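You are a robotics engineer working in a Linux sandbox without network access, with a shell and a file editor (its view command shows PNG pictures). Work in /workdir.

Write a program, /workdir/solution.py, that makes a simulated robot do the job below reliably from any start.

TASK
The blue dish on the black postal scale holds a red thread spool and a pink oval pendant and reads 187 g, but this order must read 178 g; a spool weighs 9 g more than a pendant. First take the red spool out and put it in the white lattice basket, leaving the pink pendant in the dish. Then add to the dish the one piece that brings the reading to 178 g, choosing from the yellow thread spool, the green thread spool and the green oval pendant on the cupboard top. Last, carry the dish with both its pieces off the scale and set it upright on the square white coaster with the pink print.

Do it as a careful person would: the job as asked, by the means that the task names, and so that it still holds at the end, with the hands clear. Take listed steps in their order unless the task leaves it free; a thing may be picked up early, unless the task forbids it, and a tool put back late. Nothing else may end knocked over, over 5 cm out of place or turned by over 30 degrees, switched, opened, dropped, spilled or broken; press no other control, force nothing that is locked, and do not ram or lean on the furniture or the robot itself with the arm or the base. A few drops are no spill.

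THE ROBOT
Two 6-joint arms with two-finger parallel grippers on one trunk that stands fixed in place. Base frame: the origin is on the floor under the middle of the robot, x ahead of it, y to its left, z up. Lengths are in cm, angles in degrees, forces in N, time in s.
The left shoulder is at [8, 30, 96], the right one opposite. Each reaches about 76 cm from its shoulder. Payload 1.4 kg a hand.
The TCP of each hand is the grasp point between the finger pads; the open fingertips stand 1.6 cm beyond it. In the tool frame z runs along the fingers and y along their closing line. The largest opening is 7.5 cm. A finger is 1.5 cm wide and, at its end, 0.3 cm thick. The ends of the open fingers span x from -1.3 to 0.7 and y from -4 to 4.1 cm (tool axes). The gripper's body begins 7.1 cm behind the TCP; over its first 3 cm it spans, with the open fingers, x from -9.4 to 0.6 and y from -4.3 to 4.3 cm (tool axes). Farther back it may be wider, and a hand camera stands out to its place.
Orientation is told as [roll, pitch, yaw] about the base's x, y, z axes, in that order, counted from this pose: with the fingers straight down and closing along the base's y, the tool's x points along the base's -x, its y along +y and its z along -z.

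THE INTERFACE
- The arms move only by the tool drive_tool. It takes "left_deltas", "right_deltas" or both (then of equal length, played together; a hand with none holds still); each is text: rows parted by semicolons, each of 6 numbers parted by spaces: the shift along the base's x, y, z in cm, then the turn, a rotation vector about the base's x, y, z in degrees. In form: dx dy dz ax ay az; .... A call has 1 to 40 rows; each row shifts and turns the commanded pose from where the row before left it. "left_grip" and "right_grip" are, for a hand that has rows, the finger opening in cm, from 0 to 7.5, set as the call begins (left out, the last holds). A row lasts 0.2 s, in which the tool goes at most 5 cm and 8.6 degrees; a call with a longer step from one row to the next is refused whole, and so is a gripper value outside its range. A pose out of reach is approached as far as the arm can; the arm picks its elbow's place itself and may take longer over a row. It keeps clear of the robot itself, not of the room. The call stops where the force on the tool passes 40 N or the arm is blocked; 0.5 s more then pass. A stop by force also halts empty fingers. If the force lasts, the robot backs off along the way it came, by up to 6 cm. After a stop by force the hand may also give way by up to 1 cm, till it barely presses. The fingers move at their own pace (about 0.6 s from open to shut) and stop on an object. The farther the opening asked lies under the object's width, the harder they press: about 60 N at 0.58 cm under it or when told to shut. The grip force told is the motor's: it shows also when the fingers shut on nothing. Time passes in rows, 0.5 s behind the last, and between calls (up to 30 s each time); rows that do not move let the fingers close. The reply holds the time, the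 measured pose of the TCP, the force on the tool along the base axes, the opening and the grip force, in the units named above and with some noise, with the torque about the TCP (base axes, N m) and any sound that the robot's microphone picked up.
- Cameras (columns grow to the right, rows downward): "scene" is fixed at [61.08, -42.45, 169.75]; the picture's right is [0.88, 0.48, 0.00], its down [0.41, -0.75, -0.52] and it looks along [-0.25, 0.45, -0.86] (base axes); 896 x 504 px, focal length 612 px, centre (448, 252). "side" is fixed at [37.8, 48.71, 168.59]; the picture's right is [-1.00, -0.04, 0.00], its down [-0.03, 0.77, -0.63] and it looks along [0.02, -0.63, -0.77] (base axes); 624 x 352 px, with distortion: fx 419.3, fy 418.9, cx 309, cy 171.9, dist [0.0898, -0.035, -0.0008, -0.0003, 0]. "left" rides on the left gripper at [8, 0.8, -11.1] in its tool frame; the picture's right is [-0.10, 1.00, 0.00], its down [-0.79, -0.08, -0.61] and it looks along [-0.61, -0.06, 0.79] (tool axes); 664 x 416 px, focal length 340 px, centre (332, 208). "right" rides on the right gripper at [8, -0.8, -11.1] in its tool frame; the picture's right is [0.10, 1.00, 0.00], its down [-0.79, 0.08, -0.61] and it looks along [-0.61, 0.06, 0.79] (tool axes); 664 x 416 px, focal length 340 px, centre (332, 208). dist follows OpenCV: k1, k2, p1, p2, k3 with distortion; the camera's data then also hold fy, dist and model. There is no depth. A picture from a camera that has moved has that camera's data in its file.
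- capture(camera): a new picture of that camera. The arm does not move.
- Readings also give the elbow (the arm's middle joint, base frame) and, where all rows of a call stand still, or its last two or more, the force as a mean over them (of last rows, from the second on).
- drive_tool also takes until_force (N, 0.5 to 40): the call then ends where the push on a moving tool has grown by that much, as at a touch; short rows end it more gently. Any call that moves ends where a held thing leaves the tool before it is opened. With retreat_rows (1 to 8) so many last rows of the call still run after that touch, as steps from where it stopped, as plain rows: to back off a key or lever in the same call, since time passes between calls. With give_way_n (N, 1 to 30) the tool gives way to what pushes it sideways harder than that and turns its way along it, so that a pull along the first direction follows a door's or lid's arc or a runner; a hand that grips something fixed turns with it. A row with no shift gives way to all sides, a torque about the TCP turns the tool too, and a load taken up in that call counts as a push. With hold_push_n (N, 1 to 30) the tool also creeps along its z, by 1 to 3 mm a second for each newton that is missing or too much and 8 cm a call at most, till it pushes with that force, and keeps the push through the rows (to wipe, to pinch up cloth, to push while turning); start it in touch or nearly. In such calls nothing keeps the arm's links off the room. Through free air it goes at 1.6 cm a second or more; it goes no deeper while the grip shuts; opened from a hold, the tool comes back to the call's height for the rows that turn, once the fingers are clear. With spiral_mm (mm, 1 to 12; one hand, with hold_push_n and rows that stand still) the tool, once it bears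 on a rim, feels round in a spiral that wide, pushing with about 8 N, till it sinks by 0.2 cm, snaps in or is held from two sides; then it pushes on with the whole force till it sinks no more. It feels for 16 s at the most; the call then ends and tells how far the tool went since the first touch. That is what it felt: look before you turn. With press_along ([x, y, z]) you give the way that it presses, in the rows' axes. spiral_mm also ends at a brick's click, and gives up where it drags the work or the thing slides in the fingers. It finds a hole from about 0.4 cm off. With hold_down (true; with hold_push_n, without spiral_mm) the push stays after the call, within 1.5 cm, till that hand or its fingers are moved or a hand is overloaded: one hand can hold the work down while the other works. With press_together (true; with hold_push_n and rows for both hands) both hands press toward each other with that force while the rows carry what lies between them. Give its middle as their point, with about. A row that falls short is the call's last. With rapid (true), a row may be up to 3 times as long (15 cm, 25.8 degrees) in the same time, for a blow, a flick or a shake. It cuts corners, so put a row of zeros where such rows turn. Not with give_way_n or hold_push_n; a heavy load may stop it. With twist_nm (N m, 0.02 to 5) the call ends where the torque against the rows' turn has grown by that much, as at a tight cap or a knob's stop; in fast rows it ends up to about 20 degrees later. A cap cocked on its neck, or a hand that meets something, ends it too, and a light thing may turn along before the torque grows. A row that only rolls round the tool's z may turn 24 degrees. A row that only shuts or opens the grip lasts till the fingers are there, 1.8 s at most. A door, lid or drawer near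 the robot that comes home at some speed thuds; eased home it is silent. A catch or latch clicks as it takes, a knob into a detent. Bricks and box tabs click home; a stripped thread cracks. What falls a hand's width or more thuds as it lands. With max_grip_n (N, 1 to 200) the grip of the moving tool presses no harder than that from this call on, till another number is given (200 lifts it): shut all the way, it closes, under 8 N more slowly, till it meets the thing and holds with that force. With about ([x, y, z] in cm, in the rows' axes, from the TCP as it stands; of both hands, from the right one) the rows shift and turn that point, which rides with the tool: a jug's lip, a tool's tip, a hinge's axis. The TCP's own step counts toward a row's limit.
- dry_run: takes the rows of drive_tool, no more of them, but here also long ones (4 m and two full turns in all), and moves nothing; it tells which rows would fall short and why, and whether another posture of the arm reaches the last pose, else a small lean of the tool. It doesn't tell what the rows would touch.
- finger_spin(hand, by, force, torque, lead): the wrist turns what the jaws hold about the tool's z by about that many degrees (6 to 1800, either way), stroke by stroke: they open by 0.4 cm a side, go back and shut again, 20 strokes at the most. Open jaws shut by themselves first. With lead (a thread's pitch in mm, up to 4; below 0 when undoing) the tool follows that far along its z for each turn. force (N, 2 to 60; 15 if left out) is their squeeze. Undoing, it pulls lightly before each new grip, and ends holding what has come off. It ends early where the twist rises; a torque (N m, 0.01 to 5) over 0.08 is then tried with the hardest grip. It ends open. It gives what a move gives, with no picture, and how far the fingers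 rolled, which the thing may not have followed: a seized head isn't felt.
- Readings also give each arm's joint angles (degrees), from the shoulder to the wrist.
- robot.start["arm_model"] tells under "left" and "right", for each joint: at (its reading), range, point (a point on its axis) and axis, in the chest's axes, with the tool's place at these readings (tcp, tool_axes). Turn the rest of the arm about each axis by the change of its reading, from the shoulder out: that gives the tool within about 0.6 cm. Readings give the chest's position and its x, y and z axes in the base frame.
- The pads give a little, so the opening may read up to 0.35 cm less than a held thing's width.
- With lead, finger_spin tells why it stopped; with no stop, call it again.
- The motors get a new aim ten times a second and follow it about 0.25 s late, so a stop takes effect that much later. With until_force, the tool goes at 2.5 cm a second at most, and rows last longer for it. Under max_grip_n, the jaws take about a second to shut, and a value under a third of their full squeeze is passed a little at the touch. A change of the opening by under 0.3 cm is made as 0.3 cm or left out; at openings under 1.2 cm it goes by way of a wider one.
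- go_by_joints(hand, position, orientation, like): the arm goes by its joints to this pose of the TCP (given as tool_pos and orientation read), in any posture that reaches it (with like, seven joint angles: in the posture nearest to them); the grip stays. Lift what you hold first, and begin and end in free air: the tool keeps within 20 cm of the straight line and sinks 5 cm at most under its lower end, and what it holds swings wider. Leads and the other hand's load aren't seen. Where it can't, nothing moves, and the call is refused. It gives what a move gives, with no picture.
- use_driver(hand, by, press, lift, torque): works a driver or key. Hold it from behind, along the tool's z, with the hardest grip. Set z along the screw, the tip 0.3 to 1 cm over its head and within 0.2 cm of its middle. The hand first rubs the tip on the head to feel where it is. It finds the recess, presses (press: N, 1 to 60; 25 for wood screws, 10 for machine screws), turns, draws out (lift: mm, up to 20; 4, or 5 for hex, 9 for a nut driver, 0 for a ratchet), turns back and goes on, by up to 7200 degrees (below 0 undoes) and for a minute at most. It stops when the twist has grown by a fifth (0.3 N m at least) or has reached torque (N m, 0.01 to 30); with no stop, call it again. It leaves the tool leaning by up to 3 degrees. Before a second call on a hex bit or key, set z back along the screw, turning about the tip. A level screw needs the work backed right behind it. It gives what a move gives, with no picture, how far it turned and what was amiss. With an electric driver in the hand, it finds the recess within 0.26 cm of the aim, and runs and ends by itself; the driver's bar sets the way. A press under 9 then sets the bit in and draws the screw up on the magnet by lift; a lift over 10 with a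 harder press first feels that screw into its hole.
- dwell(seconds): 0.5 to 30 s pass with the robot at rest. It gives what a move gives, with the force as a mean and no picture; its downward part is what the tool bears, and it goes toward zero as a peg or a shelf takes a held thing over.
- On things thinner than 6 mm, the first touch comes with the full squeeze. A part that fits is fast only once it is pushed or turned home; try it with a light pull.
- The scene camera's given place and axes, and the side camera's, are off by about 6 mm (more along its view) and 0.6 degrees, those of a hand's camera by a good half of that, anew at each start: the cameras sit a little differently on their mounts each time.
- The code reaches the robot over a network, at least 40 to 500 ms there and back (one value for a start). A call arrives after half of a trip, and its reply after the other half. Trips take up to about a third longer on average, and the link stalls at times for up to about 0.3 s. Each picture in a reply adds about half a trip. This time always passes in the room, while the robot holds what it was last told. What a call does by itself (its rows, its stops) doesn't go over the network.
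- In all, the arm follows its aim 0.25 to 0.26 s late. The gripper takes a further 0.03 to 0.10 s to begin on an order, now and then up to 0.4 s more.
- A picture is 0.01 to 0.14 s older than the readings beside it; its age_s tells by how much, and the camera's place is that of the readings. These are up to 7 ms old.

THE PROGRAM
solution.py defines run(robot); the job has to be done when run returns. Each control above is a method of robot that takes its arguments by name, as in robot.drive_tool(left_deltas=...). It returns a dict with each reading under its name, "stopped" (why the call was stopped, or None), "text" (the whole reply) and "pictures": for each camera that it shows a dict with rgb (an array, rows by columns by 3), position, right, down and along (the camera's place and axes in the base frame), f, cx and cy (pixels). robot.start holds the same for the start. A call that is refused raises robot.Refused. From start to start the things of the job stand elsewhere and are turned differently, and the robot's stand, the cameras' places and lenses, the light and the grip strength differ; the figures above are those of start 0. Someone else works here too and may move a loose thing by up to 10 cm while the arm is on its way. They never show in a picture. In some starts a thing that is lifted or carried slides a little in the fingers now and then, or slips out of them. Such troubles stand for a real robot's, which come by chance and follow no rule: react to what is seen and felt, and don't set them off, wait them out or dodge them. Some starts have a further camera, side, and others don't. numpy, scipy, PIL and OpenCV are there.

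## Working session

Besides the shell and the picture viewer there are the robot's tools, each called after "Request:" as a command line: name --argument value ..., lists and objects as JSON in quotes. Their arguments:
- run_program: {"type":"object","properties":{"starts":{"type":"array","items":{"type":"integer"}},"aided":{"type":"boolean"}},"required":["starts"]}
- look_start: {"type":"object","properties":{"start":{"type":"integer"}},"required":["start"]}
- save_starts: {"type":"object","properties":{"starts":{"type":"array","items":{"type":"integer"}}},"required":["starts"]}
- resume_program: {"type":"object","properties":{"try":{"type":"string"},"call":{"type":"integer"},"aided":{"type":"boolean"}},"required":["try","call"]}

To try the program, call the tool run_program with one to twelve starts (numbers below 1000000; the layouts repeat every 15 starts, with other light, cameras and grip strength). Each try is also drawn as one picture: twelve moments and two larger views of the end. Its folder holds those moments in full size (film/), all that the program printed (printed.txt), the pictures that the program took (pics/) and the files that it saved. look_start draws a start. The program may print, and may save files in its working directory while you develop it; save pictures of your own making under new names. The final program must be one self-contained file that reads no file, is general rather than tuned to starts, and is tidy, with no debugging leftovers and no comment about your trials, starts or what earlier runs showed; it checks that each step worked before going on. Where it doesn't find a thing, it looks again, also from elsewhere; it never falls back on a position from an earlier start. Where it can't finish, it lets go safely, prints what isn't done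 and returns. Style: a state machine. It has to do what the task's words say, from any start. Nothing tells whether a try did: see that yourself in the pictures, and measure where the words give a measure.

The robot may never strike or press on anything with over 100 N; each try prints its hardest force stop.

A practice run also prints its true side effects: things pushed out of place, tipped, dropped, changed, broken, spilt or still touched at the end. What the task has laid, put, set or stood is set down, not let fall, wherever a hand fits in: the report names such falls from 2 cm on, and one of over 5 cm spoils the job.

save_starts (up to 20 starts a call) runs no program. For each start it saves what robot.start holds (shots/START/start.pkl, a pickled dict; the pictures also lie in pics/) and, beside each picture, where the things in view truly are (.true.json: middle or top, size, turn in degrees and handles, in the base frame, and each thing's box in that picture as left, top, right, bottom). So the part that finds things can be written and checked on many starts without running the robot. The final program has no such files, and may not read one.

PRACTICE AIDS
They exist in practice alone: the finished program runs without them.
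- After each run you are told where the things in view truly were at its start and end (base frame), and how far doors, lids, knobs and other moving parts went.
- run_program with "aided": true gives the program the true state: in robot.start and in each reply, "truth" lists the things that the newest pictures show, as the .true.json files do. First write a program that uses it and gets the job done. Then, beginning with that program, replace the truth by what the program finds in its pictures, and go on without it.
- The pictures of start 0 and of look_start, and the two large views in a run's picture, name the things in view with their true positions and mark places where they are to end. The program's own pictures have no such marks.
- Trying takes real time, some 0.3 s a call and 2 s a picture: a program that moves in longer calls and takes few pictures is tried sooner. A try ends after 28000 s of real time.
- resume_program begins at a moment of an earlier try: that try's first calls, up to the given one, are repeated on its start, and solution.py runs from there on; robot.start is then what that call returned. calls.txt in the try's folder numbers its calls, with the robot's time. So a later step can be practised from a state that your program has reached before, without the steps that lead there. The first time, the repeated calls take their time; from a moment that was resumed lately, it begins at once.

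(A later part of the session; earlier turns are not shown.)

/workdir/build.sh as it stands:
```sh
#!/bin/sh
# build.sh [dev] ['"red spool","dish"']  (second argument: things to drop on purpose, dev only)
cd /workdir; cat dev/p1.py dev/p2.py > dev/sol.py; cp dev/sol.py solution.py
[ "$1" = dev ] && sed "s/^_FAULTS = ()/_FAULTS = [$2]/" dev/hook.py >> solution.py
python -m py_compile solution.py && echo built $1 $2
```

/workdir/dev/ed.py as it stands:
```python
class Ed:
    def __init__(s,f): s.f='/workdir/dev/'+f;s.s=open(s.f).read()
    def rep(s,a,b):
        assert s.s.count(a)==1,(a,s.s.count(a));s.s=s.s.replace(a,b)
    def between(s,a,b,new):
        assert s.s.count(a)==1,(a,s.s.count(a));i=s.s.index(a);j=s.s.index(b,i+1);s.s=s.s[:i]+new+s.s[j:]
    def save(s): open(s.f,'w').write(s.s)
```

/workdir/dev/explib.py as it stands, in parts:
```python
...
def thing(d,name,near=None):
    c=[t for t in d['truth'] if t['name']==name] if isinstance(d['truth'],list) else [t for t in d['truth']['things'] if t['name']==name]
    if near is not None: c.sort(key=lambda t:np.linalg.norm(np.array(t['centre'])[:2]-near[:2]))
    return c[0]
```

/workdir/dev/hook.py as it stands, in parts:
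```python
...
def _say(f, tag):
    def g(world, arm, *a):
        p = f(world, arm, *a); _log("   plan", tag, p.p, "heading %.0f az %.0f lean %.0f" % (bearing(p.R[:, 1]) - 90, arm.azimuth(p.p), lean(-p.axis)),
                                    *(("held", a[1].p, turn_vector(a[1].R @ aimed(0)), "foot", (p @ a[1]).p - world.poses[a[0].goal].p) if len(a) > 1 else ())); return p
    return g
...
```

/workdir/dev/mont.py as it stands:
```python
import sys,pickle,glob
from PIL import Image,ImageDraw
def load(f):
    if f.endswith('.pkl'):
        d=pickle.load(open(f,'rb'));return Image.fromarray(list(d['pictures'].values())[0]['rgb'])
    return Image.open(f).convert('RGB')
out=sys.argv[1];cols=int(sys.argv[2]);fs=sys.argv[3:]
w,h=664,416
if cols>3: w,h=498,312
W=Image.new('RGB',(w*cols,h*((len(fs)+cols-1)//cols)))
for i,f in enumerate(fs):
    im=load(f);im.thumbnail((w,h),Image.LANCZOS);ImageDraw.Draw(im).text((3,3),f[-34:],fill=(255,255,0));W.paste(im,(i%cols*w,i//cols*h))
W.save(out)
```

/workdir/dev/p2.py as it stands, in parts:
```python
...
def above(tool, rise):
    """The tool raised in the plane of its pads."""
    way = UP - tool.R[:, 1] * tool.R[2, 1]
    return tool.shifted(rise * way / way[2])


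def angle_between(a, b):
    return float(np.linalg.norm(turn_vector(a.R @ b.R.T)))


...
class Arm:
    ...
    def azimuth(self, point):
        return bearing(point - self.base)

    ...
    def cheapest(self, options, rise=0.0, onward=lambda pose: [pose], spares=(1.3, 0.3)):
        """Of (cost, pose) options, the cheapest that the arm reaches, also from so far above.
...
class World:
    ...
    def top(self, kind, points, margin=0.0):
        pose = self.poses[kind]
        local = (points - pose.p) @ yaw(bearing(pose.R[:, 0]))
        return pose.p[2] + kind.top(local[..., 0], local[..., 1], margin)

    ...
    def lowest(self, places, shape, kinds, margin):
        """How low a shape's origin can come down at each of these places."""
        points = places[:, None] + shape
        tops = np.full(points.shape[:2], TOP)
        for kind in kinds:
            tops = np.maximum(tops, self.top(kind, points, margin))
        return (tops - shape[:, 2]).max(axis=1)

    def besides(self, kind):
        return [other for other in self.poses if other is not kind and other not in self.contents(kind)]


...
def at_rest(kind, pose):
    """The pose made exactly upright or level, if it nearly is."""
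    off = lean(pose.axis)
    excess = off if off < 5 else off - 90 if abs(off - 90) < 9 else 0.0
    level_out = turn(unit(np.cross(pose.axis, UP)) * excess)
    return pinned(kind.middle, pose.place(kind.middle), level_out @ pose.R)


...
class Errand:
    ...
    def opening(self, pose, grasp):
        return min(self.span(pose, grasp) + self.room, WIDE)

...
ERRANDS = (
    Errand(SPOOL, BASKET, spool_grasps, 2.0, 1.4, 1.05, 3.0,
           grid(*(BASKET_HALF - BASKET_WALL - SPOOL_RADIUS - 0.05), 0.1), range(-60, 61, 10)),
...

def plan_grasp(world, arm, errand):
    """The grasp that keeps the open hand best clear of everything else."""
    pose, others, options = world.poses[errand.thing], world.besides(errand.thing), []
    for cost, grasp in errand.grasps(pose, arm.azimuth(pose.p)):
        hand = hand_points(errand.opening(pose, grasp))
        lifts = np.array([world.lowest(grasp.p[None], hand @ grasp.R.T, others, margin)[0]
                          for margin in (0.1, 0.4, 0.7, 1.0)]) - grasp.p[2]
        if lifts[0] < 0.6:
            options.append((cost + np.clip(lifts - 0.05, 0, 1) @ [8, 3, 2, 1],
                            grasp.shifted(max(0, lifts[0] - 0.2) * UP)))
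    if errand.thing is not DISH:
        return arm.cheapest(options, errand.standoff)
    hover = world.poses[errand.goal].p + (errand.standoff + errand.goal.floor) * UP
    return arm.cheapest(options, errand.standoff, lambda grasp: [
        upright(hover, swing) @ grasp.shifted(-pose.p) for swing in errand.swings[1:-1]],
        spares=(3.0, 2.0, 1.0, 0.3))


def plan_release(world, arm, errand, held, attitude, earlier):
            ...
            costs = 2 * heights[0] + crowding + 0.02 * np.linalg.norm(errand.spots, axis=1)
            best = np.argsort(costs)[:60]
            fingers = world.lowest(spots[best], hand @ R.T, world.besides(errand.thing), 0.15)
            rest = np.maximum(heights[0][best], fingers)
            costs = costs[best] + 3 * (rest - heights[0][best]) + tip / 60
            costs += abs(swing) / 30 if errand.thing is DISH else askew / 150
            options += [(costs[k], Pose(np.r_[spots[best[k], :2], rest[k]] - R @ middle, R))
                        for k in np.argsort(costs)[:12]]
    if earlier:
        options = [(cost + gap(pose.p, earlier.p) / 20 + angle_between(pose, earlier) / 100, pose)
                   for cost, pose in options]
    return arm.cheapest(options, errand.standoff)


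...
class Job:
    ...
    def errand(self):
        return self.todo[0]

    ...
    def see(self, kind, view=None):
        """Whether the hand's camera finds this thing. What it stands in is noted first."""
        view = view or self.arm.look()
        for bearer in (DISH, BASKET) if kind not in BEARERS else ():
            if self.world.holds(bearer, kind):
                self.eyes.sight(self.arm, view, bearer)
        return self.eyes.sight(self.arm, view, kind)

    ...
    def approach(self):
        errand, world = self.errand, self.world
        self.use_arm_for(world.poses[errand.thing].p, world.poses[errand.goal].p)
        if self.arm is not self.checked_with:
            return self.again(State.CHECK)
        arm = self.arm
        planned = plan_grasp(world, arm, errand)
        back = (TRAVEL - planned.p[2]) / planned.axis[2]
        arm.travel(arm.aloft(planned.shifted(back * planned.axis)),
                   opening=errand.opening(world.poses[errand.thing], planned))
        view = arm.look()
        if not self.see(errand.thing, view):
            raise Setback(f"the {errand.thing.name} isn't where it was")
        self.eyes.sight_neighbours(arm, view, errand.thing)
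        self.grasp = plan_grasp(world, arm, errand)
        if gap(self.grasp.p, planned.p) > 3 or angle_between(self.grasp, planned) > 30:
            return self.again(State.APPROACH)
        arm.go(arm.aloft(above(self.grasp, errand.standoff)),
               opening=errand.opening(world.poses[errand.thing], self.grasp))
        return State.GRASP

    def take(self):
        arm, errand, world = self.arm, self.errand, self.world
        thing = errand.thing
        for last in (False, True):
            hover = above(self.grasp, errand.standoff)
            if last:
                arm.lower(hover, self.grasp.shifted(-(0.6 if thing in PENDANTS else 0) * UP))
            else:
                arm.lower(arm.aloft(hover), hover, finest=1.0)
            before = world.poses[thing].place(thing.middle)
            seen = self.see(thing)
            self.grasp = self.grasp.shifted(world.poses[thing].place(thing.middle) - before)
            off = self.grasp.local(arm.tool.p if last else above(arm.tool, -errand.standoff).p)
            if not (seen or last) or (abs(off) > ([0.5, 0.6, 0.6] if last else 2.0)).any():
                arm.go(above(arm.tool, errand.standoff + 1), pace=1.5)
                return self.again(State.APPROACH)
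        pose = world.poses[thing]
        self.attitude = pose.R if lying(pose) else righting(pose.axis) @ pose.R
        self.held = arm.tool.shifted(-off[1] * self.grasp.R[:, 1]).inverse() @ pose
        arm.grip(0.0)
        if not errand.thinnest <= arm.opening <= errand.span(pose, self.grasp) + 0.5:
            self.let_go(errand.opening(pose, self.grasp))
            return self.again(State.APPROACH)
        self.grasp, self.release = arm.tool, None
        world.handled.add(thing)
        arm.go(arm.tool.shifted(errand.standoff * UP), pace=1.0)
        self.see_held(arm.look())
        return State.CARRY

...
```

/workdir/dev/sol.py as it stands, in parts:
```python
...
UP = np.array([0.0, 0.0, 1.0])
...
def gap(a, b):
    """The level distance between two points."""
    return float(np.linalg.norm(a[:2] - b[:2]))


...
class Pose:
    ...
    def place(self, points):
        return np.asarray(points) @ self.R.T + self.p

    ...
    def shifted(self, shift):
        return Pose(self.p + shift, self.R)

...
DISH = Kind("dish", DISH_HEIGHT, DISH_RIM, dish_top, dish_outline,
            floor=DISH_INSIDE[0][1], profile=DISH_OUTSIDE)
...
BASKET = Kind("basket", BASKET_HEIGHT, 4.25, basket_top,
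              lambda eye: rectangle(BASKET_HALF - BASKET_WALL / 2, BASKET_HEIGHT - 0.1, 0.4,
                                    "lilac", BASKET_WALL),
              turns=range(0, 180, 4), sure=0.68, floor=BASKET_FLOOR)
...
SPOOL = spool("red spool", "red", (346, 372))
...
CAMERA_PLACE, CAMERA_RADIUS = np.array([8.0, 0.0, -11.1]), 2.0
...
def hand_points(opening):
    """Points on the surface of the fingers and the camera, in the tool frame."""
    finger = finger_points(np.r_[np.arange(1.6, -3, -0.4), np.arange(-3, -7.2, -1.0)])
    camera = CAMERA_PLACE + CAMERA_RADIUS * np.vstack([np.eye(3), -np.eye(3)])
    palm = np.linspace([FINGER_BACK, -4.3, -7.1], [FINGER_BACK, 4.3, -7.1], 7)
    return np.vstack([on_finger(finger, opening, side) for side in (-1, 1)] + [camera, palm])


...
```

```bash
cd /workdir && rm -f /tmp/m.png; ls runs/017_start10/*.jpg | sed -n 9,18p | xargs -n1 basename | tr '\n' ' '; python dev/mont.py /tmp/m.png 2 runs/017_start25/v012_right.jpg runs/017_start25/v013_right.jpg $(ls runs/017_start10/*right.jpg | sed -n '11p;12p')
```

```text
v010_scene.jpg v012_right.jpg v013_right.jpg v014_right.jpg v015_right.jpg v016_right.jpg v017_right.jpg v018_right.jpg v019_right.jpg v020_right.jpg 
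```

View /tmp/m.png

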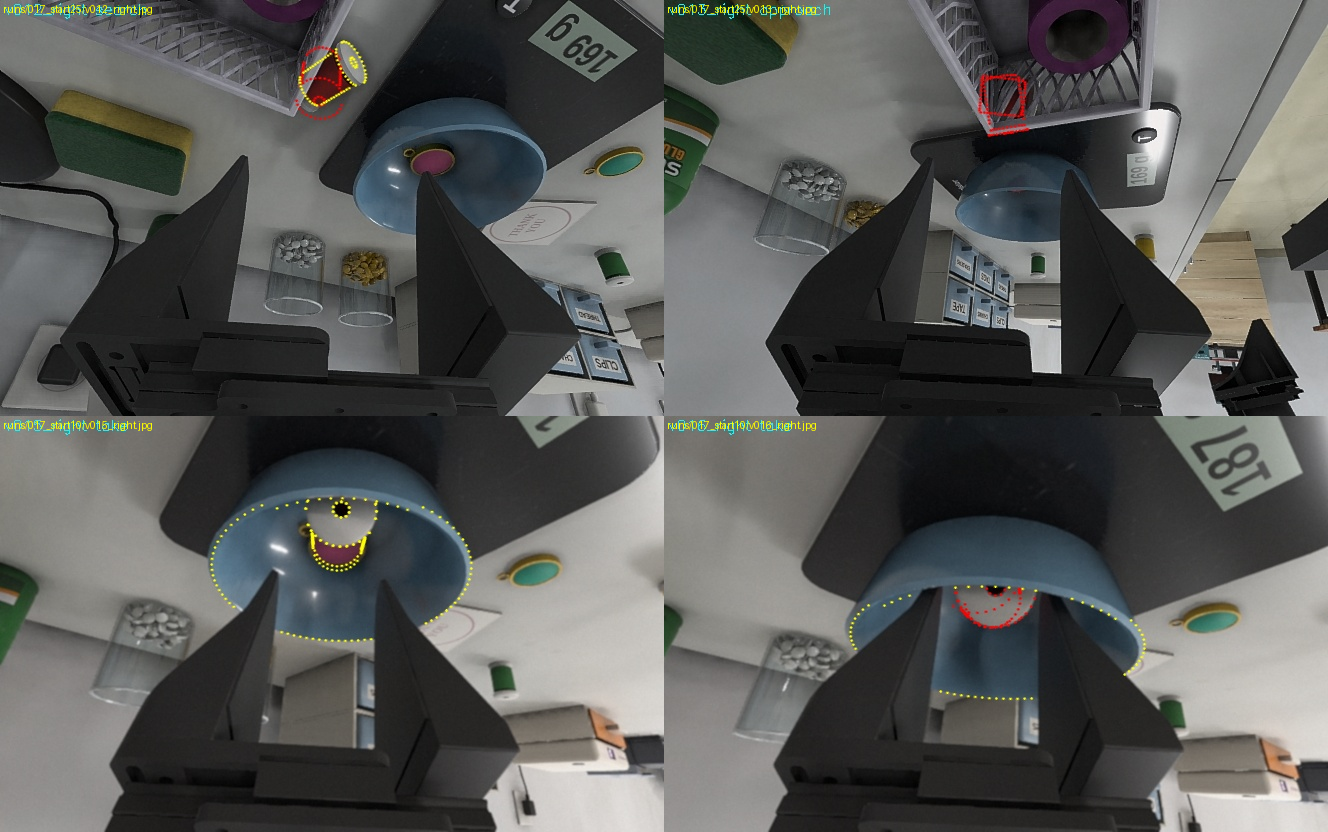

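```bash
cd /workdir && python - <<'E'
import sys; sys.path.insert(0,'dev')
from ed import Ed
e=Ed('p2.py')
e.rep('''    def besides(self, kind):
''','''    def hides(self, kinds, point, eye):
        """Whether any of these things stands between the point and the eye."""
        ray = np.linspace(point, eye, 60)
        return any((self.top(kind, ray, 0.1) > ray[:, 2]).any() for kind in kinds)

    def besides(self, kind):
''')
e.between('def plan_grasp(','    if errand.thing is not DISH:','''def steadied(options, earlier, degrees):
    """The options, each dearer by one for so many degrees that it differs from an earlier plan."""
    if earlier is None:
        return options
    return [(cost + (angle_between(pose, earlier) + 5 * gap(pose.p, earlier.p)) / degrees, pose)
            for cost, pose in options]


def plan_grasp(world, arm, errand, earlier=None):
    """The grasp that keeps the open hand best clear of all else, and the thing in its view."""
    pose, others, options = world.poses[errand.thing], world.besides(errand.thing), []
    for cost, grasp in errand.grasps(pose, arm.azimuth(pose.p)):
        hand = hand_points(errand.opening(pose, grasp))
        lifts = np.array([world.lowest(grasp.p[None], hand @ grasp.R.T, others, margin)[0]
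                          for margin in (0.1, 0.4, 0.7, 1.0)]) - grasp.p[2]
        if lifts[0] < 0.6:
            eye = above(grasp, errand.standoff).place(CAMERA_PLACE)
            cost += 3 * world.hides(others, pose.place(errand.thing.middle), eye)
            options.append((cost + np.clip(lifts - 0.05, 0, 1) @ [8, 3, 2, 1],
                            grasp.shifted(max(0, lifts[0] - 0.2) * UP)))
    options = steadied(options, earlier, 60)
''')
e.rep('''    if earlier:
        options = [(cost + gap(pose.p, earlier.p) / 20 + angle_between(pose, earlier) / 100, pose)
                   for cost, pose in options]
    return arm.cheapest(options, errand.standoff)
''','''    return arm.cheapest(steadied(options, earlier, 100), errand.standoff)
''')
e.rep('''        self.grasp = plan_grasp(world, arm, errand)
''','''        self.grasp = plan_grasp(world, arm, errand, planned)
''')
e.save()
e=Ed('hook.py')
e.rep('if len(a) > 1 else ())); return p','if tag == "release" else ())); return p')
e.save()
E
./build.sh dev '"red spool"'
```

```text
built dev "red spool"
```

Request:
run_program --starts '[10,25,30]' --aided true

```text
start 10: the program ran to its end; ended at 236 s after 162 calls; force stops 0; side effects: none; picture: runs/018_start10/film.png
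truly, at the start (base frame, cm): thread spool middle [52.2, -2.8, 89.3], turned -94.0 degrees; white basket middle [47.0, -21.0, 88.0], turned -90.0 degrees; green resin pendant middle [48.4, 13.4, 85.4], turned -21.0 degrees; blue bead dish middle [52.6, -1.0, 89.3], turned -90.0 degrees; pink inked coaster middle [58.9, 16.2, 85.2], turned -154.0 degrees; thread spool middle [41.0, 23.0, 87.1], turned -90.0 degrees; pink paper tape middle [47.8, -23.5, 86.0], turned -141.0 degrees; thread spool middle [59.0, 31.0, 87.1], turned -90.0 degrees; purple paper tape middle [45.8, -17.7, 86.8], turned -141.0 degrees; postal scale tare button middle [42.2, -6.5, 86.9], slid to -0.0 (shut 0.0, open 0.2); postal scale middle [50.8, -1.0, 85.9], turned -90.0 degrees; pink resin pendant middle [54.1, -0.7, 87.6], turned -87.0 degrees; sponge middle [65.0, -25.0, 86.6]; desk lamp middle [58.9, -39.0, 107.8], turned -90.0 degrees; tags drawer middle [76.2, 31.0, 87.4], slid to 0.0 (shut 0.0, open 11.0); charms drawer middle [76.2, 31.0, 94.3], slid to 0.0 (shut 0.0, open 11.0)
truly, at the end (base frame, cm): thread spool middle [49.5, -19.9, 87.4], turned -177.0 degrees; white basket middle [47.2, -21.0, 88.0], turned -90.0 degrees; green resin pendant middle [58.5, 14.7, 86.1], turned -13.0 degrees; blue bead dish middle [58.7, 16.3, 87.9], turned -74.0 degrees; pink inked coaster middle [58.9, 16.2, 85.2], turned -154.0 degrees; thread spool middle [41.0, 23.0, 87.1], turned -90.0 degrees; pink paper tape middle [48.0, -23.5, 86.0], turned -141.0 degrees; purple paper tape middle [46.0, -17.7, 86.8], turned -141.0 degrees; postal scale tare button middle [42.2, -6.5, 86.9], slid to -0.0 (shut 0.0, open 0.2); thread spool middle [59.0, 31.0, 87.1], turned -90.0 degrees; desk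 lamp middle [58.9, -39.0, 107.8], turned -90.0 degrees; postal scale middle [50.8, -1.0, 85.9], turned -90.0 degrees; sponge middle [65.0, -25.0, 86.6]; pink resin pendant middle [60.3, 16.8, 86.1], turned -77.0 degrees; desk lamp switch middle [66.1, -43.7, 87.2], slid to -0.0 (shut 0.0, open 0.2)
truly, parts that move: postal scale tare button slides from 0 (shut) to 2 (open) mm: -0 at the start, -0 to -0 on the way, -0 at the end; tags drawer slides from 0 (shut) to 110 (open) mm: 0 at the start, 0 to 0 on the way, 0 at the end; charms drawer slides from 0 (shut) to 110 (open) mm: 0 at the start, 0 to 0 on the way, 0 at the end; erasers drawer slides from 0 (shut) to 110 (open) mm: 0 at the start, 0 to 0 on the way, 0 at the end; thread drawer slides from 0 (shut) to 110 (open) mm: 0 at the start, 0 to 0 on the way, 0 at the end; tape drawer slides from 0 (shut) to 110 (open) mm: 0 at the start, 0 to 0 on the way, 0 at the end; resin lamp start key slides from 0 (shut) to 2 (open) mm: -0 at the start, -0 to -0 on the way, -0 at the end; desk lamp switch slides from 0 (shut) to 2 (open) mm: -0 at the start, -0 to -0 on the way, -0 at the end
CARRY: dropped
APPROACH: the right arm doesn't reach there

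start 25: the program ran to its end; ended at 1692 s after 1141 calls; force stops 0; side effects: none; picture: runs/018_start25/film.png
truly, at the start (base frame, cm): thread spool middle [52.2, -2.8, 89.3], turned -94.0 degrees; white basket middle [47.0, -21.0, 88.0], turned -90.0 degrees; green resin pendant middle [48.4, 13.4, 85.4], turned -21.0 degrees; blue bead dish middle [52.6, -1.0, 89.3], turned -90.0 degrees; pink inked coaster middle [58.9, 16.2, 85.2], turned -154.0 degrees; thread spool middle [41.0, 23.0, 87.1], turned -90.0 degrees; pink paper tape middle [47.8, -23.5, 86.0], turned -141.0 degrees; thread spool middle [59.0, 31.0, 87.1], turned -90.0 degrees; purple paper tape middle [45.8, -17.7, 86.8], turned -141.0 degrees; postal scale tare button middle [42.2, -6.5, 86.9], slid to -0.0 (shut 0.0, open 0.2); postal scale middle [50.8, -1.0, 85.9], turned -90.0 degrees; pink resin pendant middle [54.1, -0.7, 87.6], turned -87.0 degrees; sponge middle [65.0, -25.0, 86.6]; desk lamp middle [58.9, -39.0, 107.8], turned -90.0 degrees; tags drawer middle [76.2, 31.0, 87.4], slid to 0.0 (shut 0.0, open 11.0); charms drawer middle [76.2, 31.0, 94.3], slid to 0.0 (shut 0.0, open 11.0)
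truly, at the end (base frame, cm): thread spool middle [56.5, -17.1, 86.4], turned 111.0 degrees; white basket middle [46.4, -21.1, 88.0], turned -87.0 degrees; green resin pendant middle [48.4, 13.4, 85.4], turned -21.0 degrees; blue bead dish middle [52.6, -1.0, 89.3], turned -90.0 degrees; pink inked coaster middle [58.9, 16.2, 85.2], turned -154.0 degrees; thread spool middle [41.0, 23.0, 87.1], turned -90.0 degrees; pink paper tape middle [47.5, -23.5, 86.0], turned -139.0 degrees; purple paper tape middle [45.3, -17.8, 86.8], turned -139.0 degrees; postal scale tare button middle [42.2, -6.5, 86.9], slid to -0.0 (shut 0.0, open 0.2); thread spool middle [59.0, 31.0, 87.1], turned -90.0 degrees; desk lamp middle [58.9, -39.0, 107.8], turned -90.0 degrees; postal scale middle [50.8, -1.0, 85.9], turned -90.0 degrees; sponge middle [65.0, -25.0, 86.6]; pink resin pendant middle [54.1, -0.7, 87.6], turned -87.0 degrees
truly, parts that move: postal scale tare button slides from 0 (shut) to 2 (open) mm: -0 at the start, -0 to -0 on the way, -0 at the end; tags drawer slides from 0 (shut) to 110 (open) mm: 0 at the start, 0 to 0 on the way, 0 at the end; charms drawer slides from 0 (shut) to 110 (open) mm: 0 at the start, 0 to 0 on the way, 0 at the end; erasers drawer slides from 0 (shut) to 110 (open) mm: 0 at the start, 0 to 0 on the way, 0 at the end; tape drawer slides from 0 (shut) to 110 (open) mm: 0 at the start, 0 to 0 on the way, 0 at the end; resin lamp start key slides from 0 (shut) to 2 (open) mm: -0 at the start, -0 to -0 on the way, -0 at the end; glue remover spray trigger turns from 0 (shut) to 20 (open) degrees: -0 at the start, -0 to -0 on the way, -0 at the end; desk lamp switch slides from 0 (shut) to 2 (open) mm: -0 at the start, -0 to -0 on the way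, -0 at the end
CARRY: dropped
GRASP: the hand doesn't come into line for the red spool in the basket
GRASP: the hand doesn't come into line for the red spool in the basket
GRASP: the hand doesn't come into line for the red spool in the basket
GRASP: the hand doesn't come into line for the red spool in the basket
GRASP: the hand doesn't come into line for the red spool in the basket
GRASP: the hand doesn't come into line for the red spool in the basket
GRASP: the hand doesn't come into line for the red spool in the basket
GRASP: the hand doesn't come into line for the red spool in the basket
GRASP: the hand doesn't come into line for the red spool in the basket
Not done: the red spool in the basket.
Not done: the green pendant in the dish.
Not done: the dish on the coaster.

start 30: the program ran to its end; ended at 254 s after 156 calls; force stops 0; side effects: none; picture: runs/018_start30/film.png
truly, at the start (base frame, cm): thread spool middle [52.2, -2.8, 89.3], turned -94.0 degrees; white basket middle [47.0, -21.0, 88.0], turned -90.0 degrees; green resin pendant middle [39.7, 12.0, 85.4], turned 100.0 degrees; blue bead dish middle [52.6, -1.0, 89.3], turned -90.0 degrees; pink inked coaster middle [60.9, 17.8, 85.2], turned -80.0 degrees; thread spool middle [41.0, 23.0, 87.1], turned -90.0 degrees; pink paper tape middle [47.8, -23.5, 86.0], turned -141.0 degrees; thread spool middle [59.0, 31.0, 87.1], turned -90.0 degrees; purple paper tape middle [45.8, -17.7, 86.8], turned -141.0 degrees; postal scale tare button middle [42.2, -6.5, 86.9], slid to -0.0 (shut 0.0, open 0.2); postal scale middle [50.8, -1.0, 85.9], turned -90.0 degrees; pink resin pendant middle [54.1, -0.7, 87.6], turned -87.0 degrees; sponge middle [65.0, -25.0, 86.6];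 desk lamp middle [58.9, -39.0, 107.8], turned -90.0 degrees; tags drawer middle [76.2, 31.0, 87.4], slid to 0.0 (shut 0.0, open 11.0); charms drawer middle [76.2, 31.0, 94.3], slid to 0.0 (shut 0.0, open 11.0)
truly, at the end (base frame, cm): thread spool middle [46.4, -23.6, 87.8], turned -122.0 degrees; white basket middle [47.0, -21.0, 88.0], turned -90.0 degrees; green resin pendant middle [59.9, 17.8, 86.5], turned 80.0 degrees; blue bead dish middle [61.0, 17.9, 87.9], turned -87.0 degrees; pink inked coaster middle [60.9, 17.8, 85.2], turned -80.0 degrees; thread spool middle [41.0, 23.0, 87.1], turned -90.0 degrees; pink paper tape middle [47.8, -23.5, 86.0], turned -141.0 degrees; purple paper tape middle [45.8, -17.7, 86.8], turned -141.0 degrees; postal scale tare button middle [42.2, -6.5, 86.9], slid to -0.0 (shut 0.0, open 0.2); thread spool middle [59.0, 31.0, 87.1], turned -90.0 degrees; desk lamp middle [58.9, -39.0, 107.8], turned -90.0 degrees; postal scale middle [50.8, -1.0, 85.9], turned -90.0 degrees; sponge middle [65.0, -25.0, 86.6]; pink resin pendant middle [62.6, 18.3, 86.1], turned -80.0 degrees; desk lamp switch middle [66.1, -43.7, 87.2], slid to -0.0 (shut 0.0, open 0.2)
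truly, parts that move: postal scale tare button slides from 0 (shut) to 2 (open) mm: -0 at the start, -0 to -0 on the way, -0 at the end; tags drawer slides from 0 (shut) to 110 (open) mm: 0 at the start, 0 to 0 on the way, 0 at the end; charms drawer slides from 0 (shut) to 110 (open) mm: 0 at the start, 0 to 0 on the way, 0 at the end; erasers drawer slides from 0 (shut) to 110 (open) mm: 0 at the start, 0 to 0 on the way, 0 at the end; thread drawer slides from 0 (shut) to 110 (open) mm: 0 at the start, 0 to 0 on the way, 0 at the end; tape drawer slides from 0 (shut) to 110 (open) mm: 0 at the start, 0 to 0 on the way, 0 at the end; clips drawer slides from 0 (shut) to 110 (open) mm: 0 at the start, 0 to 0 on the way, 0 at the end; desk lamp switch slides from 0 (shut) to 2 (open) mm: -0 at the start, -0 to -0 on the way, -0 at the end
CARRY: dropped
```

```bash
cd /workdir; grep -v 'twist\|capture\|yellow\|green sp' runs/018_start25/log.txt | awk '/DROPPED/{d=1} d&&/^== approach/{p=1} p' | cut -c1-150 | head -44;  grep -v 'twist\|capture\|yellow\|green sp' runs/018_start25/log.txt | tail -60 | head -24 | cut -c1-150
```

```text
== approach the red spool in the basket cpu 9.5
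   plan grasp [ 53.42 -14.26  87.17] heading -10 az 18 lean 21
#43 t64.5 r 8 d [ 5.96 -4.05 -0.52] 35deg -> [ 52.05 -17.71  97.72] F [-12.5, -0.2, -5.3] w 4.19 0.0 {'right_grip': np.float64(4.188529056462433)}  
   NOFIT red spool 4 [ 56.02 -14.01  86.23] share 0.49 shown 1.00
   fit red spool [ 51.65 -13.73  87.25] lean 107.9 share 0.59 shown 1.00 err [ 0.29 -0.05  0.19] true tilt 90
   NOFIT scale 11 [52.14 -0.65 85.02] share 0.96 shown 0.31
   plan grasp [ 53.39 -13.88  87.73] heading -1 az 19 lean 18
#45 t68.5 r 4 d [ 1.34  3.28 -0.46] 14deg -> [ 53.55 -14.61  97.06] F [4.5, 1.0, 2.3] w 4.19 0.0   
== take the red spool in the basket cpu 12.4
#46 t70.6 r 5 d [-0.12  0.14 -3.  ] 3deg -> [ 53.38 -14.42  94.14] F [-6.1, -2.1, -2.1] w 4.19 0.1 {'until_force': 20.0}  
#47 t72.3 r 4 d [ 0.    0.01 -2.07] 2deg -> [ 53.44 -14.43  92.7 ] F [2.0, 0.7, 3.0] w 4.19 0.0 {'until_force': 20.0}  
#48 t73.7 r 3 d [-0.04  0.02 -1.35] 1deg -> [ 53.45 -14.42  90.93] F [8.8, 1.1, 2.2] w 4.19 0.0 {'until_force': 20.0}  
#49 t74.8 r 2 d [-0.05  0.01 -1.  ] 1deg -> [ 53.36 -14.44  90.08] F [-1.2, -0.5, 0.2] w 4.19 0.1 {'until_force': 20.0}  
   lowered, off [-0.02 -0.04  0.09] 0.3deg
   NOFIT red spool 4 [ 51.2  -13.69  88.07] share 0.51 shown 1.00
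   NOFIT red spool 121 [ 51.25 -13.58  87.48] share 0.48 shown 1.00
#51 t80.0 r 5 d [ 0.01 -0.71  4.45] 1deg -> [ 53.23 -14.83  94.21] F [-5.2, -1.1, -1.4] w 4.19 0.1   
== approach the red spool in the basket cpu 15.5
   plan grasp [ 53.39 -13.88  87.73] heading -1 az 19 lean 18
#52 t81.4 r 2 d [0.   0.   3.05] 6deg -> [ 53.32 -14.96  96.35] F [-3.6, 1.0, -1.9] w 4.19 0.1   
#53 t82.6 r 2 d [-2.75 -0.7   0.91] 5deg -> [ 50.71 -15.69  97.42] F [-4.1, -0.7, -2.5] w 4.19 0.1   
   fit red spool [ 51.51 -13.78  87.73] lean 107.7 share 0.57 shown 1.00 err [ 0.15 -0.27  0.68] true tilt 90
   fit red spool [ 55.99 -14.16  86.35] lean 83.7 share 0.64 shown 1.00 err [ 0.47 -0.17  0.19] true tilt 90
   NOFIT scale 11 [52.07 -0.94 84.95] share 0.98 shown 0.29
   plan grasp [ 53.24 -14.07  87.87] heading -5 az 19 lean 18
#55 t86.5 r 2 d [ 2.52  1.1  -0.08] 6deg -> [ 52.89 -14.77  98.25] F [-10.9, -3.2, -3.6] w 4.19 0.0   
== take the red spool in the basket cpu 18.5
#56 t88.6 r 5 d [ 0.21  0.12 -3.  ] 1deg -> [ 53.32 -14.6   95.07] F [4.4, 0.5, 2.5] w 4.19 0.0 {'until_force': 20.0}  
#57 t90.4 r 4 d [-0.09  0.   -2.42] 1deg -> [ 53.23 -14.62  92.98] F [0.6, -0.2, 1.9] w 4.19 0.2 {'until_force': 20.0}  
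#58 t91.8 r 3 d [-0.03  0.02 -1.38] 1deg -> [ 53.21 -14.64  91.47] F [-8.2, -2.8, -2.1] w 4.19 0.0 {'until_force': 20.0}  
#59 t93.0 r 2 d [-0.02  0.03 -1.  ] 0deg -> [ 53.33 -14.57  90.74] F [3.0, 0.4, 2.5] w 4.19 0.2 {'until_force': 20.0}  
#60 t94.1 r 2 d [-0.1  -0.02 -1.  ] 1deg -> [ 53.25 -14.58  89.75] F [1.2, 0.4, 1.3] w 4.19 0.1 {'until_force': 20.0}  
   lowered, off [ 0.06  0.02 -0.47] 0.1deg
   NOFIT red spool 4 [ 51.03 -13.85  88.09] share 0.49 shown 1.00
   NOFIT red spool 121 [ 55.96 -14.02  86.49] share 0.49 shown 1.00
#62 t99.3 r 5 d [ 0.32 -0.66  4.3 ] 1deg -> [ 53.3  -14.93  93.69] F [-8.3, -1.3, -2.0] w 4.19 0.1   
== approach the red spool in the basket cpu 21.7
   plan grasp [ 53.24 -14.07  87.87] heading -5 az 19 lean 18
#63 t101.1 r 3 d [0.   0.   3.67] 3deg -> [ 53.36 -15.    96.57] F [-2.7, -0.1, -1.3] w 4.19 0.1   
#64 t102.2 r 2 d [-3.04 -0.59  0.79] 2deg -> [ 50.51 -15.74  96.99] F [11.2, 3.8, 2.2] w 4.19 0.0   
   NOFIT red spool 4 [ 51.38 -13.83  87.77] share 0.49 shown 1.00
   fit red spool [ 51.74 -13.54  86.73] lean 96.0 share 0.59 shown 1.00 err [ 0.46 -0.12  0.11] true tilt 90
   NOFIT scale 11 [51.98 -0.92 84.93] share 0.98 shown 0.30
   plan grasp [ 53.5  -13.77  87.28] heading -7 az 19 lean 20
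   lowered, off [0.05 0.   0.08] 0.2deg
   fit red spool [ 54.54 -17.79  86.46] lean 91.1 share 0.62 shown 1.00 err [ 0.15 -0.01  0.02] true tilt 90
   fit red spool [ 54.54 -17.8   86.48] lean 91.5 share 0.65 shown 1.00 err [ 0.14 -0.02  0.02] true tilt 90
#1102 t1633.3 r 1 d [0. 0. 0.] 0deg -> [ 56.35 -17.29  86.87] F [5.9, 1.3, 3.4] w 1.55 59.0 {'right_grip': 0.0}  
#1103 t1634.5 r 1 d [0. 0. 0.] 0deg -> [ 56.36 -17.3   86.87] F [0.5, 0.1, 0.1] w 4.25 0.1 {'right_grip': np.float64(4.246751338699383)}  
#1104 t1636.6 r 7 d [ 0.27 -0.09  4.2 ] 0deg -> [ 56.52 -17.37  90.69] F [-5.0, -0.8, -1.3] w 4.25 0.0   
#1105 t1638.3 r 5 d [0.   0.   7.08] 9deg -> [ 56.57 -17.35  96.93] F [12.2, 3.2, 2.8] w 4.25 0.1   
== approach the red spool in the basket cpu 280.5
   plan grasp [ 56.3  -17.31  87.11] heading 21 az 14 lean 20
#1106 t1639.7 r 2 d [-3.96 -1.4   0.84] 8deg -> [ 52.69 -18.46  97.79] F [9.8, 2.9, 3.4] w 4.25 0.1   
   fit red spool [ 54.68 -18.19  86.41] lean 91.4 share 0.83 shown 1.00 err [ 0.2  -0.37 -0.05] true tilt 90
   plan grasp [ 56.35 -17.59  87.12] heading 20 az 14 lean 20
#1108 t1641.5 r 2 d [ 3.67  0.94 -0.03] 8deg -> [ 56.13 -17.62  98.39] F [4.8, 1.4, 2.3] w 4.25 0.2   
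== take the red spool in the basket cpu 281.1
#1109 t1643.6 r 5 d [ 0.16  0.02 -3.  ] 3deg -> [ 56.46 -17.56  96.36] F [-0.7, 0.1, 1.2] w 4.25 0.0 {'until_force': 20.0}  
#1110 t1645.7 r 5 d [-0.07 -0.02 -3.  ] 4deg -> [ 56.26 -17.7   93.15] F [-3.7, -0.8, 0.5] w 4.25 0.1 {'until_force': 20.0}  
#1111 t1647.1 r 3 d [ 0.07  0.08 -1.65] 2deg -> [ 56.33 -17.63  91.39] F [1.4, -0.7, 2.2] w 4.25 0.0 {'until_force': 20.0}  
#1112 t1648.2 r 2 d [ 0.02  0.03 -1.  ] 1deg -> [ 56.27 -17.61  90.37] F [-2.9, 0.1, 0.5] w 4.25 0.1 {'until_force': 20.0}  
#1113 t1649.3 r 2 d [ 0.06  0.01 -1.  ] 1deg -> [ 56.46 -17.57  89.56] F [-0.4, -0.3, 1.6] w 4.25 0.1 {'until_force': 20.0}  
   lowered, off [ 0.11  0.02 -0.28] 0.3deg
   fit red spool [ 54.66 -18.19  86.49] lean 91.9 share 0.73 shown 1.00 err [ 0.17 -0.35  0.02] true tilt 90
#1115 t1651.1 r 3 d [-0.09  0.05 -1.33] 0deg -> [ 56.42 -17.59  87.99] F [5.4, 2.0, 1.9] w 4.25 0.0 {'until_force': 20.0}  
#1116 t1652.1 r 1 d [-0.07  0.01 -0.57] 1deg -> [ 56.23 -17.62  86.57] F [12.3, 3.2, 1.7] w 4.25 0.1 {'until_force': 20.0}  
   lowered, off [-0.1  -0.05 -0.29] 0.9deg
```

```bash
cd /workdir && python - <<'E'
import sys; sys.path.insert(0,'dev')
from ed import Ed
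e=Ed('p2.py')
e.rep("Errand(SPOOL, BASKET, spool_grasps, 2.0,","Errand(SPOOL, BASKET, spool_grasps, 1.1,")
e.rep("if abs(off - 90) < 9 else","if abs(off - 90) < 20 else")
e.rep('''            seen = self.see(thing)
''','''            lost = not self.see(thing) and not last and thing not in world.handled
''')
e.rep("if not (seen or last) or (abs(off)","if lost or (abs(off)")
e.save()
E
./build.sh dev '"red spool"'
```

```text
built dev "red spool"
```

Request:
run_program --starts '[25,26,29,31]' --aided true

```text
start 25: the program ran to its end; ended at 247 s after 168 calls; force stops 2, the hardest at 40 N; side effects: none; picture: runs/019_start25/film.png
truly, at the start (base frame, cm): thread spool middle [52.2, -2.8, 89.3], turned -94.0 degrees; white basket middle [47.0, -21.0, 88.0], turned -90.0 degrees; green resin pendant middle [48.4, 13.4, 85.4], turned -21.0 degrees; blue bead dish middle [52.6, -1.0, 89.3], turned -90.0 degrees; pink inked coaster middle [58.9, 16.2, 85.2], turned -154.0 degrees; thread spool middle [41.0, 23.0, 87.1], turned -90.0 degrees; pink paper tape middle [47.8, -23.5, 86.0], turned -141.0 degrees; thread spool middle [59.0, 31.0, 87.1], turned -90.0 degrees; purple paper tape middle [45.8, -17.7, 86.8], turned -141.0 degrees; postal scale tare button middle [42.2, -6.5, 86.9], slid to -0.0 (shut 0.0, open 0.2); postal scale middle [50.8, -1.0, 85.9], turned -90.0 degrees; pink resin pendant middle [54.1, -0.7, 87.6], turned -87.0 degrees; sponge middle [65.0, -25.0, 86.6]; desk lamp middle [58.9, -39.0, 107.8], turned -90.0 degrees; tags drawer middle [76.2, 31.0, 87.4], slid to 0.0 (shut 0.0, open 11.0); charms drawer middle [76.2, 31.0, 94.3], slid to 0.0 (shut 0.0, open 11.0)
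truly, at the end (base frame, cm): thread spool middle [45.3, -22.8, 87.6], turned 123.0 degrees; white basket middle [46.8, -20.9, 88.0], turned -91.0 degrees; green resin pendant middle [58.1, 15.6, 86.5], turned -2.0 degrees; blue bead dish middle [58.7, 16.3, 87.9], turned -84.0 degrees; pink inked coaster middle [58.9, 16.2, 85.2], turned -154.0 degrees; thread spool middle [41.0, 23.0, 87.1], turned -90.0 degrees; pink paper tape middle [47.7, -23.4, 86.0], turned -141.0 degrees; purple paper tape middle [45.7, -17.6, 86.8], turned -142.0 degrees; postal scale tare button middle [42.2, -6.5, 86.9], slid to -0.0 (shut 0.0, open 0.2); thread spool middle [59.0, 31.0, 87.1], turned -90.0 degrees; desk lamp middle [58.8, -39.1, 107.8], turned -89.0 degrees; postal scale middle [50.8, -1.0, 85.9], turned -90.0 degrees; pink resin pendant middle [60.3, 17.1, 86.1], turned -66.0 degrees; sponge middle [65.0, -25.0, 86.6]
truly, parts that move: postal scale tare button slides from 0 (shut) to 2 (open) mm: -0 at the start, -0 to -0 on the way, -0 at the end; tags drawer slides from 0 (shut) to 110 (open) mm: 0 at the start, 0 to 0 on the way, 0 at the end; charms drawer slides from 0 (shut) to 110 (open) mm: 0 at the start, 0 to 0 on the way, 0 at the end; erasers drawer slides from 0 (shut) to 110 (open) mm: 0 at the start, 0 to 0 on the way, 0 at the end; tape drawer slides from 0 (shut) to 110 (open) mm: 0 at the start, 0 to 0 on the way, 0 at the end; resin lamp start key slides from 0 (shut) to 2 (open) mm: -0 at the start, -0 to -0 on the way, -0 at the end; glue remover spray trigger turns from 0 (shut) to 20 (open) degrees: -0 at the start, -0 to -0 on the way, -0 at the end; desk lamp switch slides from 0 (shut) to 2 (open) mm: -0 at the start, -0 to -0 on the way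, -0 at the end
CARRY: dropped

start 26: the program ran to its end; ended at 515 s after 261 calls; force stops 0; side effects: desk lamp tipped; desk lamp was pushed out of place; white basket was pushed out of place; sponge was pushed out of place; picture: runs/019_start26/film.png
truly, at the start (base frame, cm): thread spool middle [52.2, -2.8, 89.3], turned -94.0 degrees; white basket middle [47.0, -21.0, 88.0], turned -90.0 degrees; green resin pendant middle [44.6, 12.9, 85.4], turned -15.0 degrees; blue bead dish middle [52.6, -1.0, 89.3], turned -90.0 degrees; pink inked coaster middle [57.3, 20.9, 85.2], turned 134.0 degrees; thread spool middle [41.0, 23.0, 87.1], turned -90.0 degrees; pink paper tape middle [47.8, -23.5, 86.0], turned -141.0 degrees; thread spool middle [59.0, 31.0, 87.1], turned -90.0 degrees; purple paper tape middle [45.8, -17.7, 86.8], turned -141.0 degrees; postal scale tare button middle [42.2, -6.5, 86.9], slid to -0.0 (shut 0.0, open 0.2); postal scale middle [50.8, -1.0, 85.9], turned -90.0 degrees; pink resin pendant middle [54.1, -0.7, 87.6], turned -87.0 degrees; sponge middle [65.0, -25.0, 86.6]; desk lamp middle [58.9, -39.0, 107.8], turned -90.0 degrees; tags drawer middle [76.2, 31.0, 87.4], slid to 0.0 (shut 0.0, open 11.0); charms drawer middle [76.2, 31.0, 94.3], slid to 0.0 (shut 0.0, open 11.0)
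truly, at the end (base frame, cm): thread spool middle [54.6, 7.2, 88.9], turned -120.0 degrees; white basket middle [42.0, -35.4, 88.0], turned -104.0 degrees; green resin pendant middle [44.6, 12.9, 85.4], turned -15.0 degrees; blue bead dish middle [53.5, 5.0, 89.3], turned -88.0 degrees; pink inked coaster middle [57.3, 20.9, 85.2], turned 134.0 degrees; purple paper tape middle [41.7, -31.8, 86.8], turned -155.0 degrees; pink paper tape middle [42.3, -37.9, 86.0], turned -155.0 degrees; thread spool middle [40.7, 23.6, 87.1], turned -90.0 degrees; desk lamp switch middle [49.1, -8.5, 95.7], slid to -0.0 (shut 0.0, open 0.2); postal scale tare button middle [43.6, -5.1, 86.9], slid to -0.0 (shut 0.0, open 0.2); thread spool middle [59.0, 31.0, 87.1], turned -90.0 degrees; desk lamp middle [39.1, 9.7, 87.5], turned -163.0 degrees; pink resin pendant middle [54.7, 6.2, 87.6], turned -33.0 degrees; postal scale middle [51.0, 1.9, 85.9], turned -79.0 degrees
truly, parts that move: postal scale tare button slides from 0 (shut) to 2 (open) mm: -0 at the start, -0 to -0 on the way, -0 at the end; tags drawer slides from 0 (shut) to 110 (open) mm: 0 at the start, 0 to 0 on the way, 0 at the end; charms drawer slides from 0 (shut) to 110 (open) mm: 0 at the start, 0 to 0 on the way, 0 at the end; erasers drawer slides from 0 (shut) to 110 (open) mm: 0 at the start, 0 to 0 on the way, 0 at the end; tape drawer slides from 0 (shut) to 110 (open) mm: 0 at the start, 0 to 0 on the way, 0 at the end; resin lamp start key slides from 0 (shut) to 2 (open) mm: -0 at the start, -0 to -0 on the way, -0 at the end; desk lamp switch slides from 0 (shut) to 2 (open) mm: -0 at the start, -0 to -0 on the way, -0 at the end; glue remover spray trigger turns from 0 (shut) to 20 (open) degrees: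 -0 at the start, -0 to -0 on the way, -0 at the end
CARRY: dropped
CARRY: the basket doesn't show past the hand
CHECK: the right arm was stopped: stopped in row 7 (right hand): the arm was blocked (forearm on something outside); the commanded pose is now the measured one
APPROACH: the right arm doesn't reach there
APPROACH: the right arm doesn't reach there
SEARCH: the red spool wasn't found
APPROACH: the right arm was stopped: stopped in row 4 (right hand): the arm was blocked (hand on something outside); the commanded pose is now the measured one
APPROACH: the red spool isn't where it was
GRASP: the right arm was stopped: stopped in row 4 (right hand): the arm was blocked (hand on something outside); the commanded pose is now the measured one
APPROACH: the right arm doesn't reach there
Not done: the red spool in the basket.
Not done: the green pendant in the dish.
Not done: the dish on the coaster.

start 29: the program ran to its end; ended at 218 s after 174 calls; force stops 0; side effects: none; picture: runs/019_start29/film.png
truly, at the start (base frame, cm): thread spool middle [47.2, 2.2, 89.3], turned -94.0 degrees; white basket middle [42.0, -16.0, 88.0], turned -90.0 degrees; green resin pendant middle [43.3, 18.0, 85.4], turned -53.0 degrees; blue bead dish middle [47.6, 4.0, 89.3], turned -90.0 degrees; pink inked coaster middle [51.7, 21.5, 85.2], turned -95.0 degrees; thread spool middle [36.0, 28.0, 87.1], turned -90.0 degrees; thread spool middle [54.0, 36.0, 87.1], turned -90.0 degrees; pink paper tape middle [42.8, -18.5, 86.0], turned -141.0 degrees; purple paper tape middle [40.8, -12.7, 86.8], turned -141.0 degrees; postal scale middle [45.8, 4.0, 85.9], turned -90.0 degrees; pink resin pendant middle [49.1, 4.3, 87.6], turned -87.0 degrees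; postal scale tare button middle [37.2, -1.5, 86.9], slid to -0.0 (shut 0.0, open 0.2); desk lamp middle [53.9, -34.0, 107.8], turned -90.0 degrees; sponge middle [60.0, -20.0, 86.6]; erasers drawer middle [71.2, 25.7, 87.4], slid to 0.0 (shut 0.0, open 11.0); desk lamp switch middle [61.1, -38.7, 87.2], slid to -0.0 (shut 0.0, open 0.2)
truly, at the end (base frame, cm): thread spool middle [44.4, -14.7, 87.4], turned -129.0 degrees; white basket middle [42.0, -16.0, 88.0], turned -90.0 degrees; green resin pendant middle [50.4, 21.4, 86.1], turned -51.0 degrees; blue bead dish middle [51.8, 21.5, 87.9], turned -92.0 degrees; pink inked coaster middle [51.7, 21.5, 85.2], turned -95.0 degrees; thread spool middle [36.0, 28.0, 87.1], turned -90.0 degrees; pink paper tape middle [42.8, -18.5, 86.0], turned -141.0 degrees; purple paper tape middle [40.8, -12.7, 86.8], turned -141.0 degrees; thread spool middle [54.0, 36.0, 87.1], turned -90.0 degrees; postal scale tare button middle [37.2, -1.5, 86.9], slid to -0.0 (shut 0.0, open 0.2); desk lamp middle [53.9, -34.0, 107.8], turned -90.0 degrees; pink resin pendant middle [53.5, 21.7, 86.1], turned -87.0 degrees; sponge middle [60.0, -20.0, 86.6]; desk lamp switch middle [61.1, -38.7, 87.2], slid to -0.0 (shut 0.0, open 0.2); postal scale middle [45.8, 4.0, 85.9], turned -90.0 degrees; resin lamp start key middle [56.8, 66.0, 94.0], slid to -0.0 (shut 0.0, open 0.2)
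truly, parts that move: postal scale tare button slides from 0 (shut) to 2 (open) mm: -0 at the start, -0 to -0 on the way, -0 at the end; erasers drawer slides from 0 (shut) to 110 (open) mm: 0 at the start, 0 to 0 on the way, 0 at the end; desk lamp switch slides from 0 (shut) to 2 (open) mm: -0 at the start, -0 to -0 on the way, -0 at the end; tags drawer slides from 0 (shut) to 110 (open) mm: 0 at the start, 0 to 0 on the way, 0 at the end; tape drawer slides from 0 (shut) to 110 (open) mm: 0 at the start, 0 to 0 on the way, 0 at the end; charms drawer slides from 0 (shut) to 110 (open) mm: 0 at the start, 0 to 0 on the way, 0 at the end; resin lamp start key slides from 0 (shut) to 2 (open) mm: -0 at the start, -0 to -0 on the way, -0 at the end; glue remover spray trigger turns from 0 (shut) to 20 (open) degrees: -0 at the start, -0 to -0 on the way, -0 at the end
CARRY: dropped

start 31: the program ran to its end; ended at 269 s after 180 calls; force stops 0; side effects: none; picture: runs/019_start31/film.png
truly, at the start (base frame, cm): thread spool middle [57.2, -2.8, 89.3], turned -94.0 degrees; white basket middle [52.0, -21.0, 88.0], turned -90.0 degrees; green resin pendant middle [47.6, 13.5, 85.4], turned -34.0 degrees; blue bead dish middle [57.6, -1.0, 89.3], turned -90.0 degrees; pink inked coaster middle [65.6, 15.4, 85.2], turned -85.0 degrees; thread spool middle [46.0, 23.0, 87.1], turned -90.0 degrees; pink paper tape middle [52.8, -23.5, 86.0], turned -141.0 degrees; purple paper tape middle [50.8, -17.7, 86.8], turned -141.0 degrees; postal scale tare button middle [47.2, -6.5, 86.9], slid to -0.0 (shut 0.0, open 0.2); thread spool middle [64.0, 31.0, 87.1], turned -90.0 degrees; sponge middle [70.0, -25.0, 86.6]; desk lamp middle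 [63.9, -39.0, 107.8], turned -90.0 degrees; postal scale middle [55.8, -1.0, 85.9], turned -90.0 degrees; desk lamp switch middle [71.1, -43.7, 87.2], slid to -0.0 (shut 0.0, open 0.2); pink resin pendant middle [59.1, -0.7, 87.6], turned -87.0 degrees; tags drawer middle [81.2, 31.0, 87.4], slid to 0.0 (shut 0.0, open 11.0)
truly, at the end (base frame, cm): thread spool middle [51.0, -20.9, 87.4], turned -66.0 degrees; white basket middle [52.0, -21.0, 88.0], turned -90.0 degrees; green resin pendant middle [65.2, 14.6, 86.5], turned -26.0 degrees; blue bead dish middle [65.7, 15.4, 87.9], turned -92.0 degrees; pink inked coaster middle [65.6, 15.4, 85.2], turned -85.0 degrees; thread spool middle [46.0, 23.0, 87.1], turned -90.0 degrees; purple paper tape middle [50.8, -17.7, 86.8], turned -141.0 degrees; pink paper tape middle [52.9, -23.5, 86.0], turned -140.0 degrees; postal scale tare button middle [47.2, -6.5, 86.9], slid to -0.0 (shut 0.0, open 0.2); thread spool middle [64.0, 31.0, 87.1], turned -90.0 degrees; postal scale middle [55.8, -1.0, 85.9], turned -90.0 degrees; desk lamp middle [63.9, -39.0, 107.8], turned -90.0 degrees
truly, parts that move: postal scale tare button slides from 0 (shut) to 2 (open) mm: -0 at the start, -0 to -0 on the way, -0 at the end; desk lamp switch slides from 0 (shut) to 2 (open) mm: -0 at the start, -0 to -0 on the way, -0 at the end; tags drawer slides from 0 (shut) to 110 (open) mm: 0 at the start, 0 to 0 on the way, 0 at the end; charms drawer slides from 0 (shut) to 110 (open) mm: 0 at the start, 0 to 0 on the way, 0 at the end; middle craft cupboard door turns from 0 (shut) to 108 (open) degrees: 0 at the start, 0 to 0 on the way, 0 at the end; erasers drawer slides from 0 (shut) to 110 (open) mm: 0 at the start, 0 to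 0 on the way, 0 at the end; tape drawer slides from 0 (shut) to 110 (open) mm: 0 at the start, 0 to 0 on the way, 0 at the end; glue remover spray trigger turns from 0 (shut) to 20 (open) degrees: -0 at the start, -0 to -0 on the way, -0 at the end
CARRY: dropped
```

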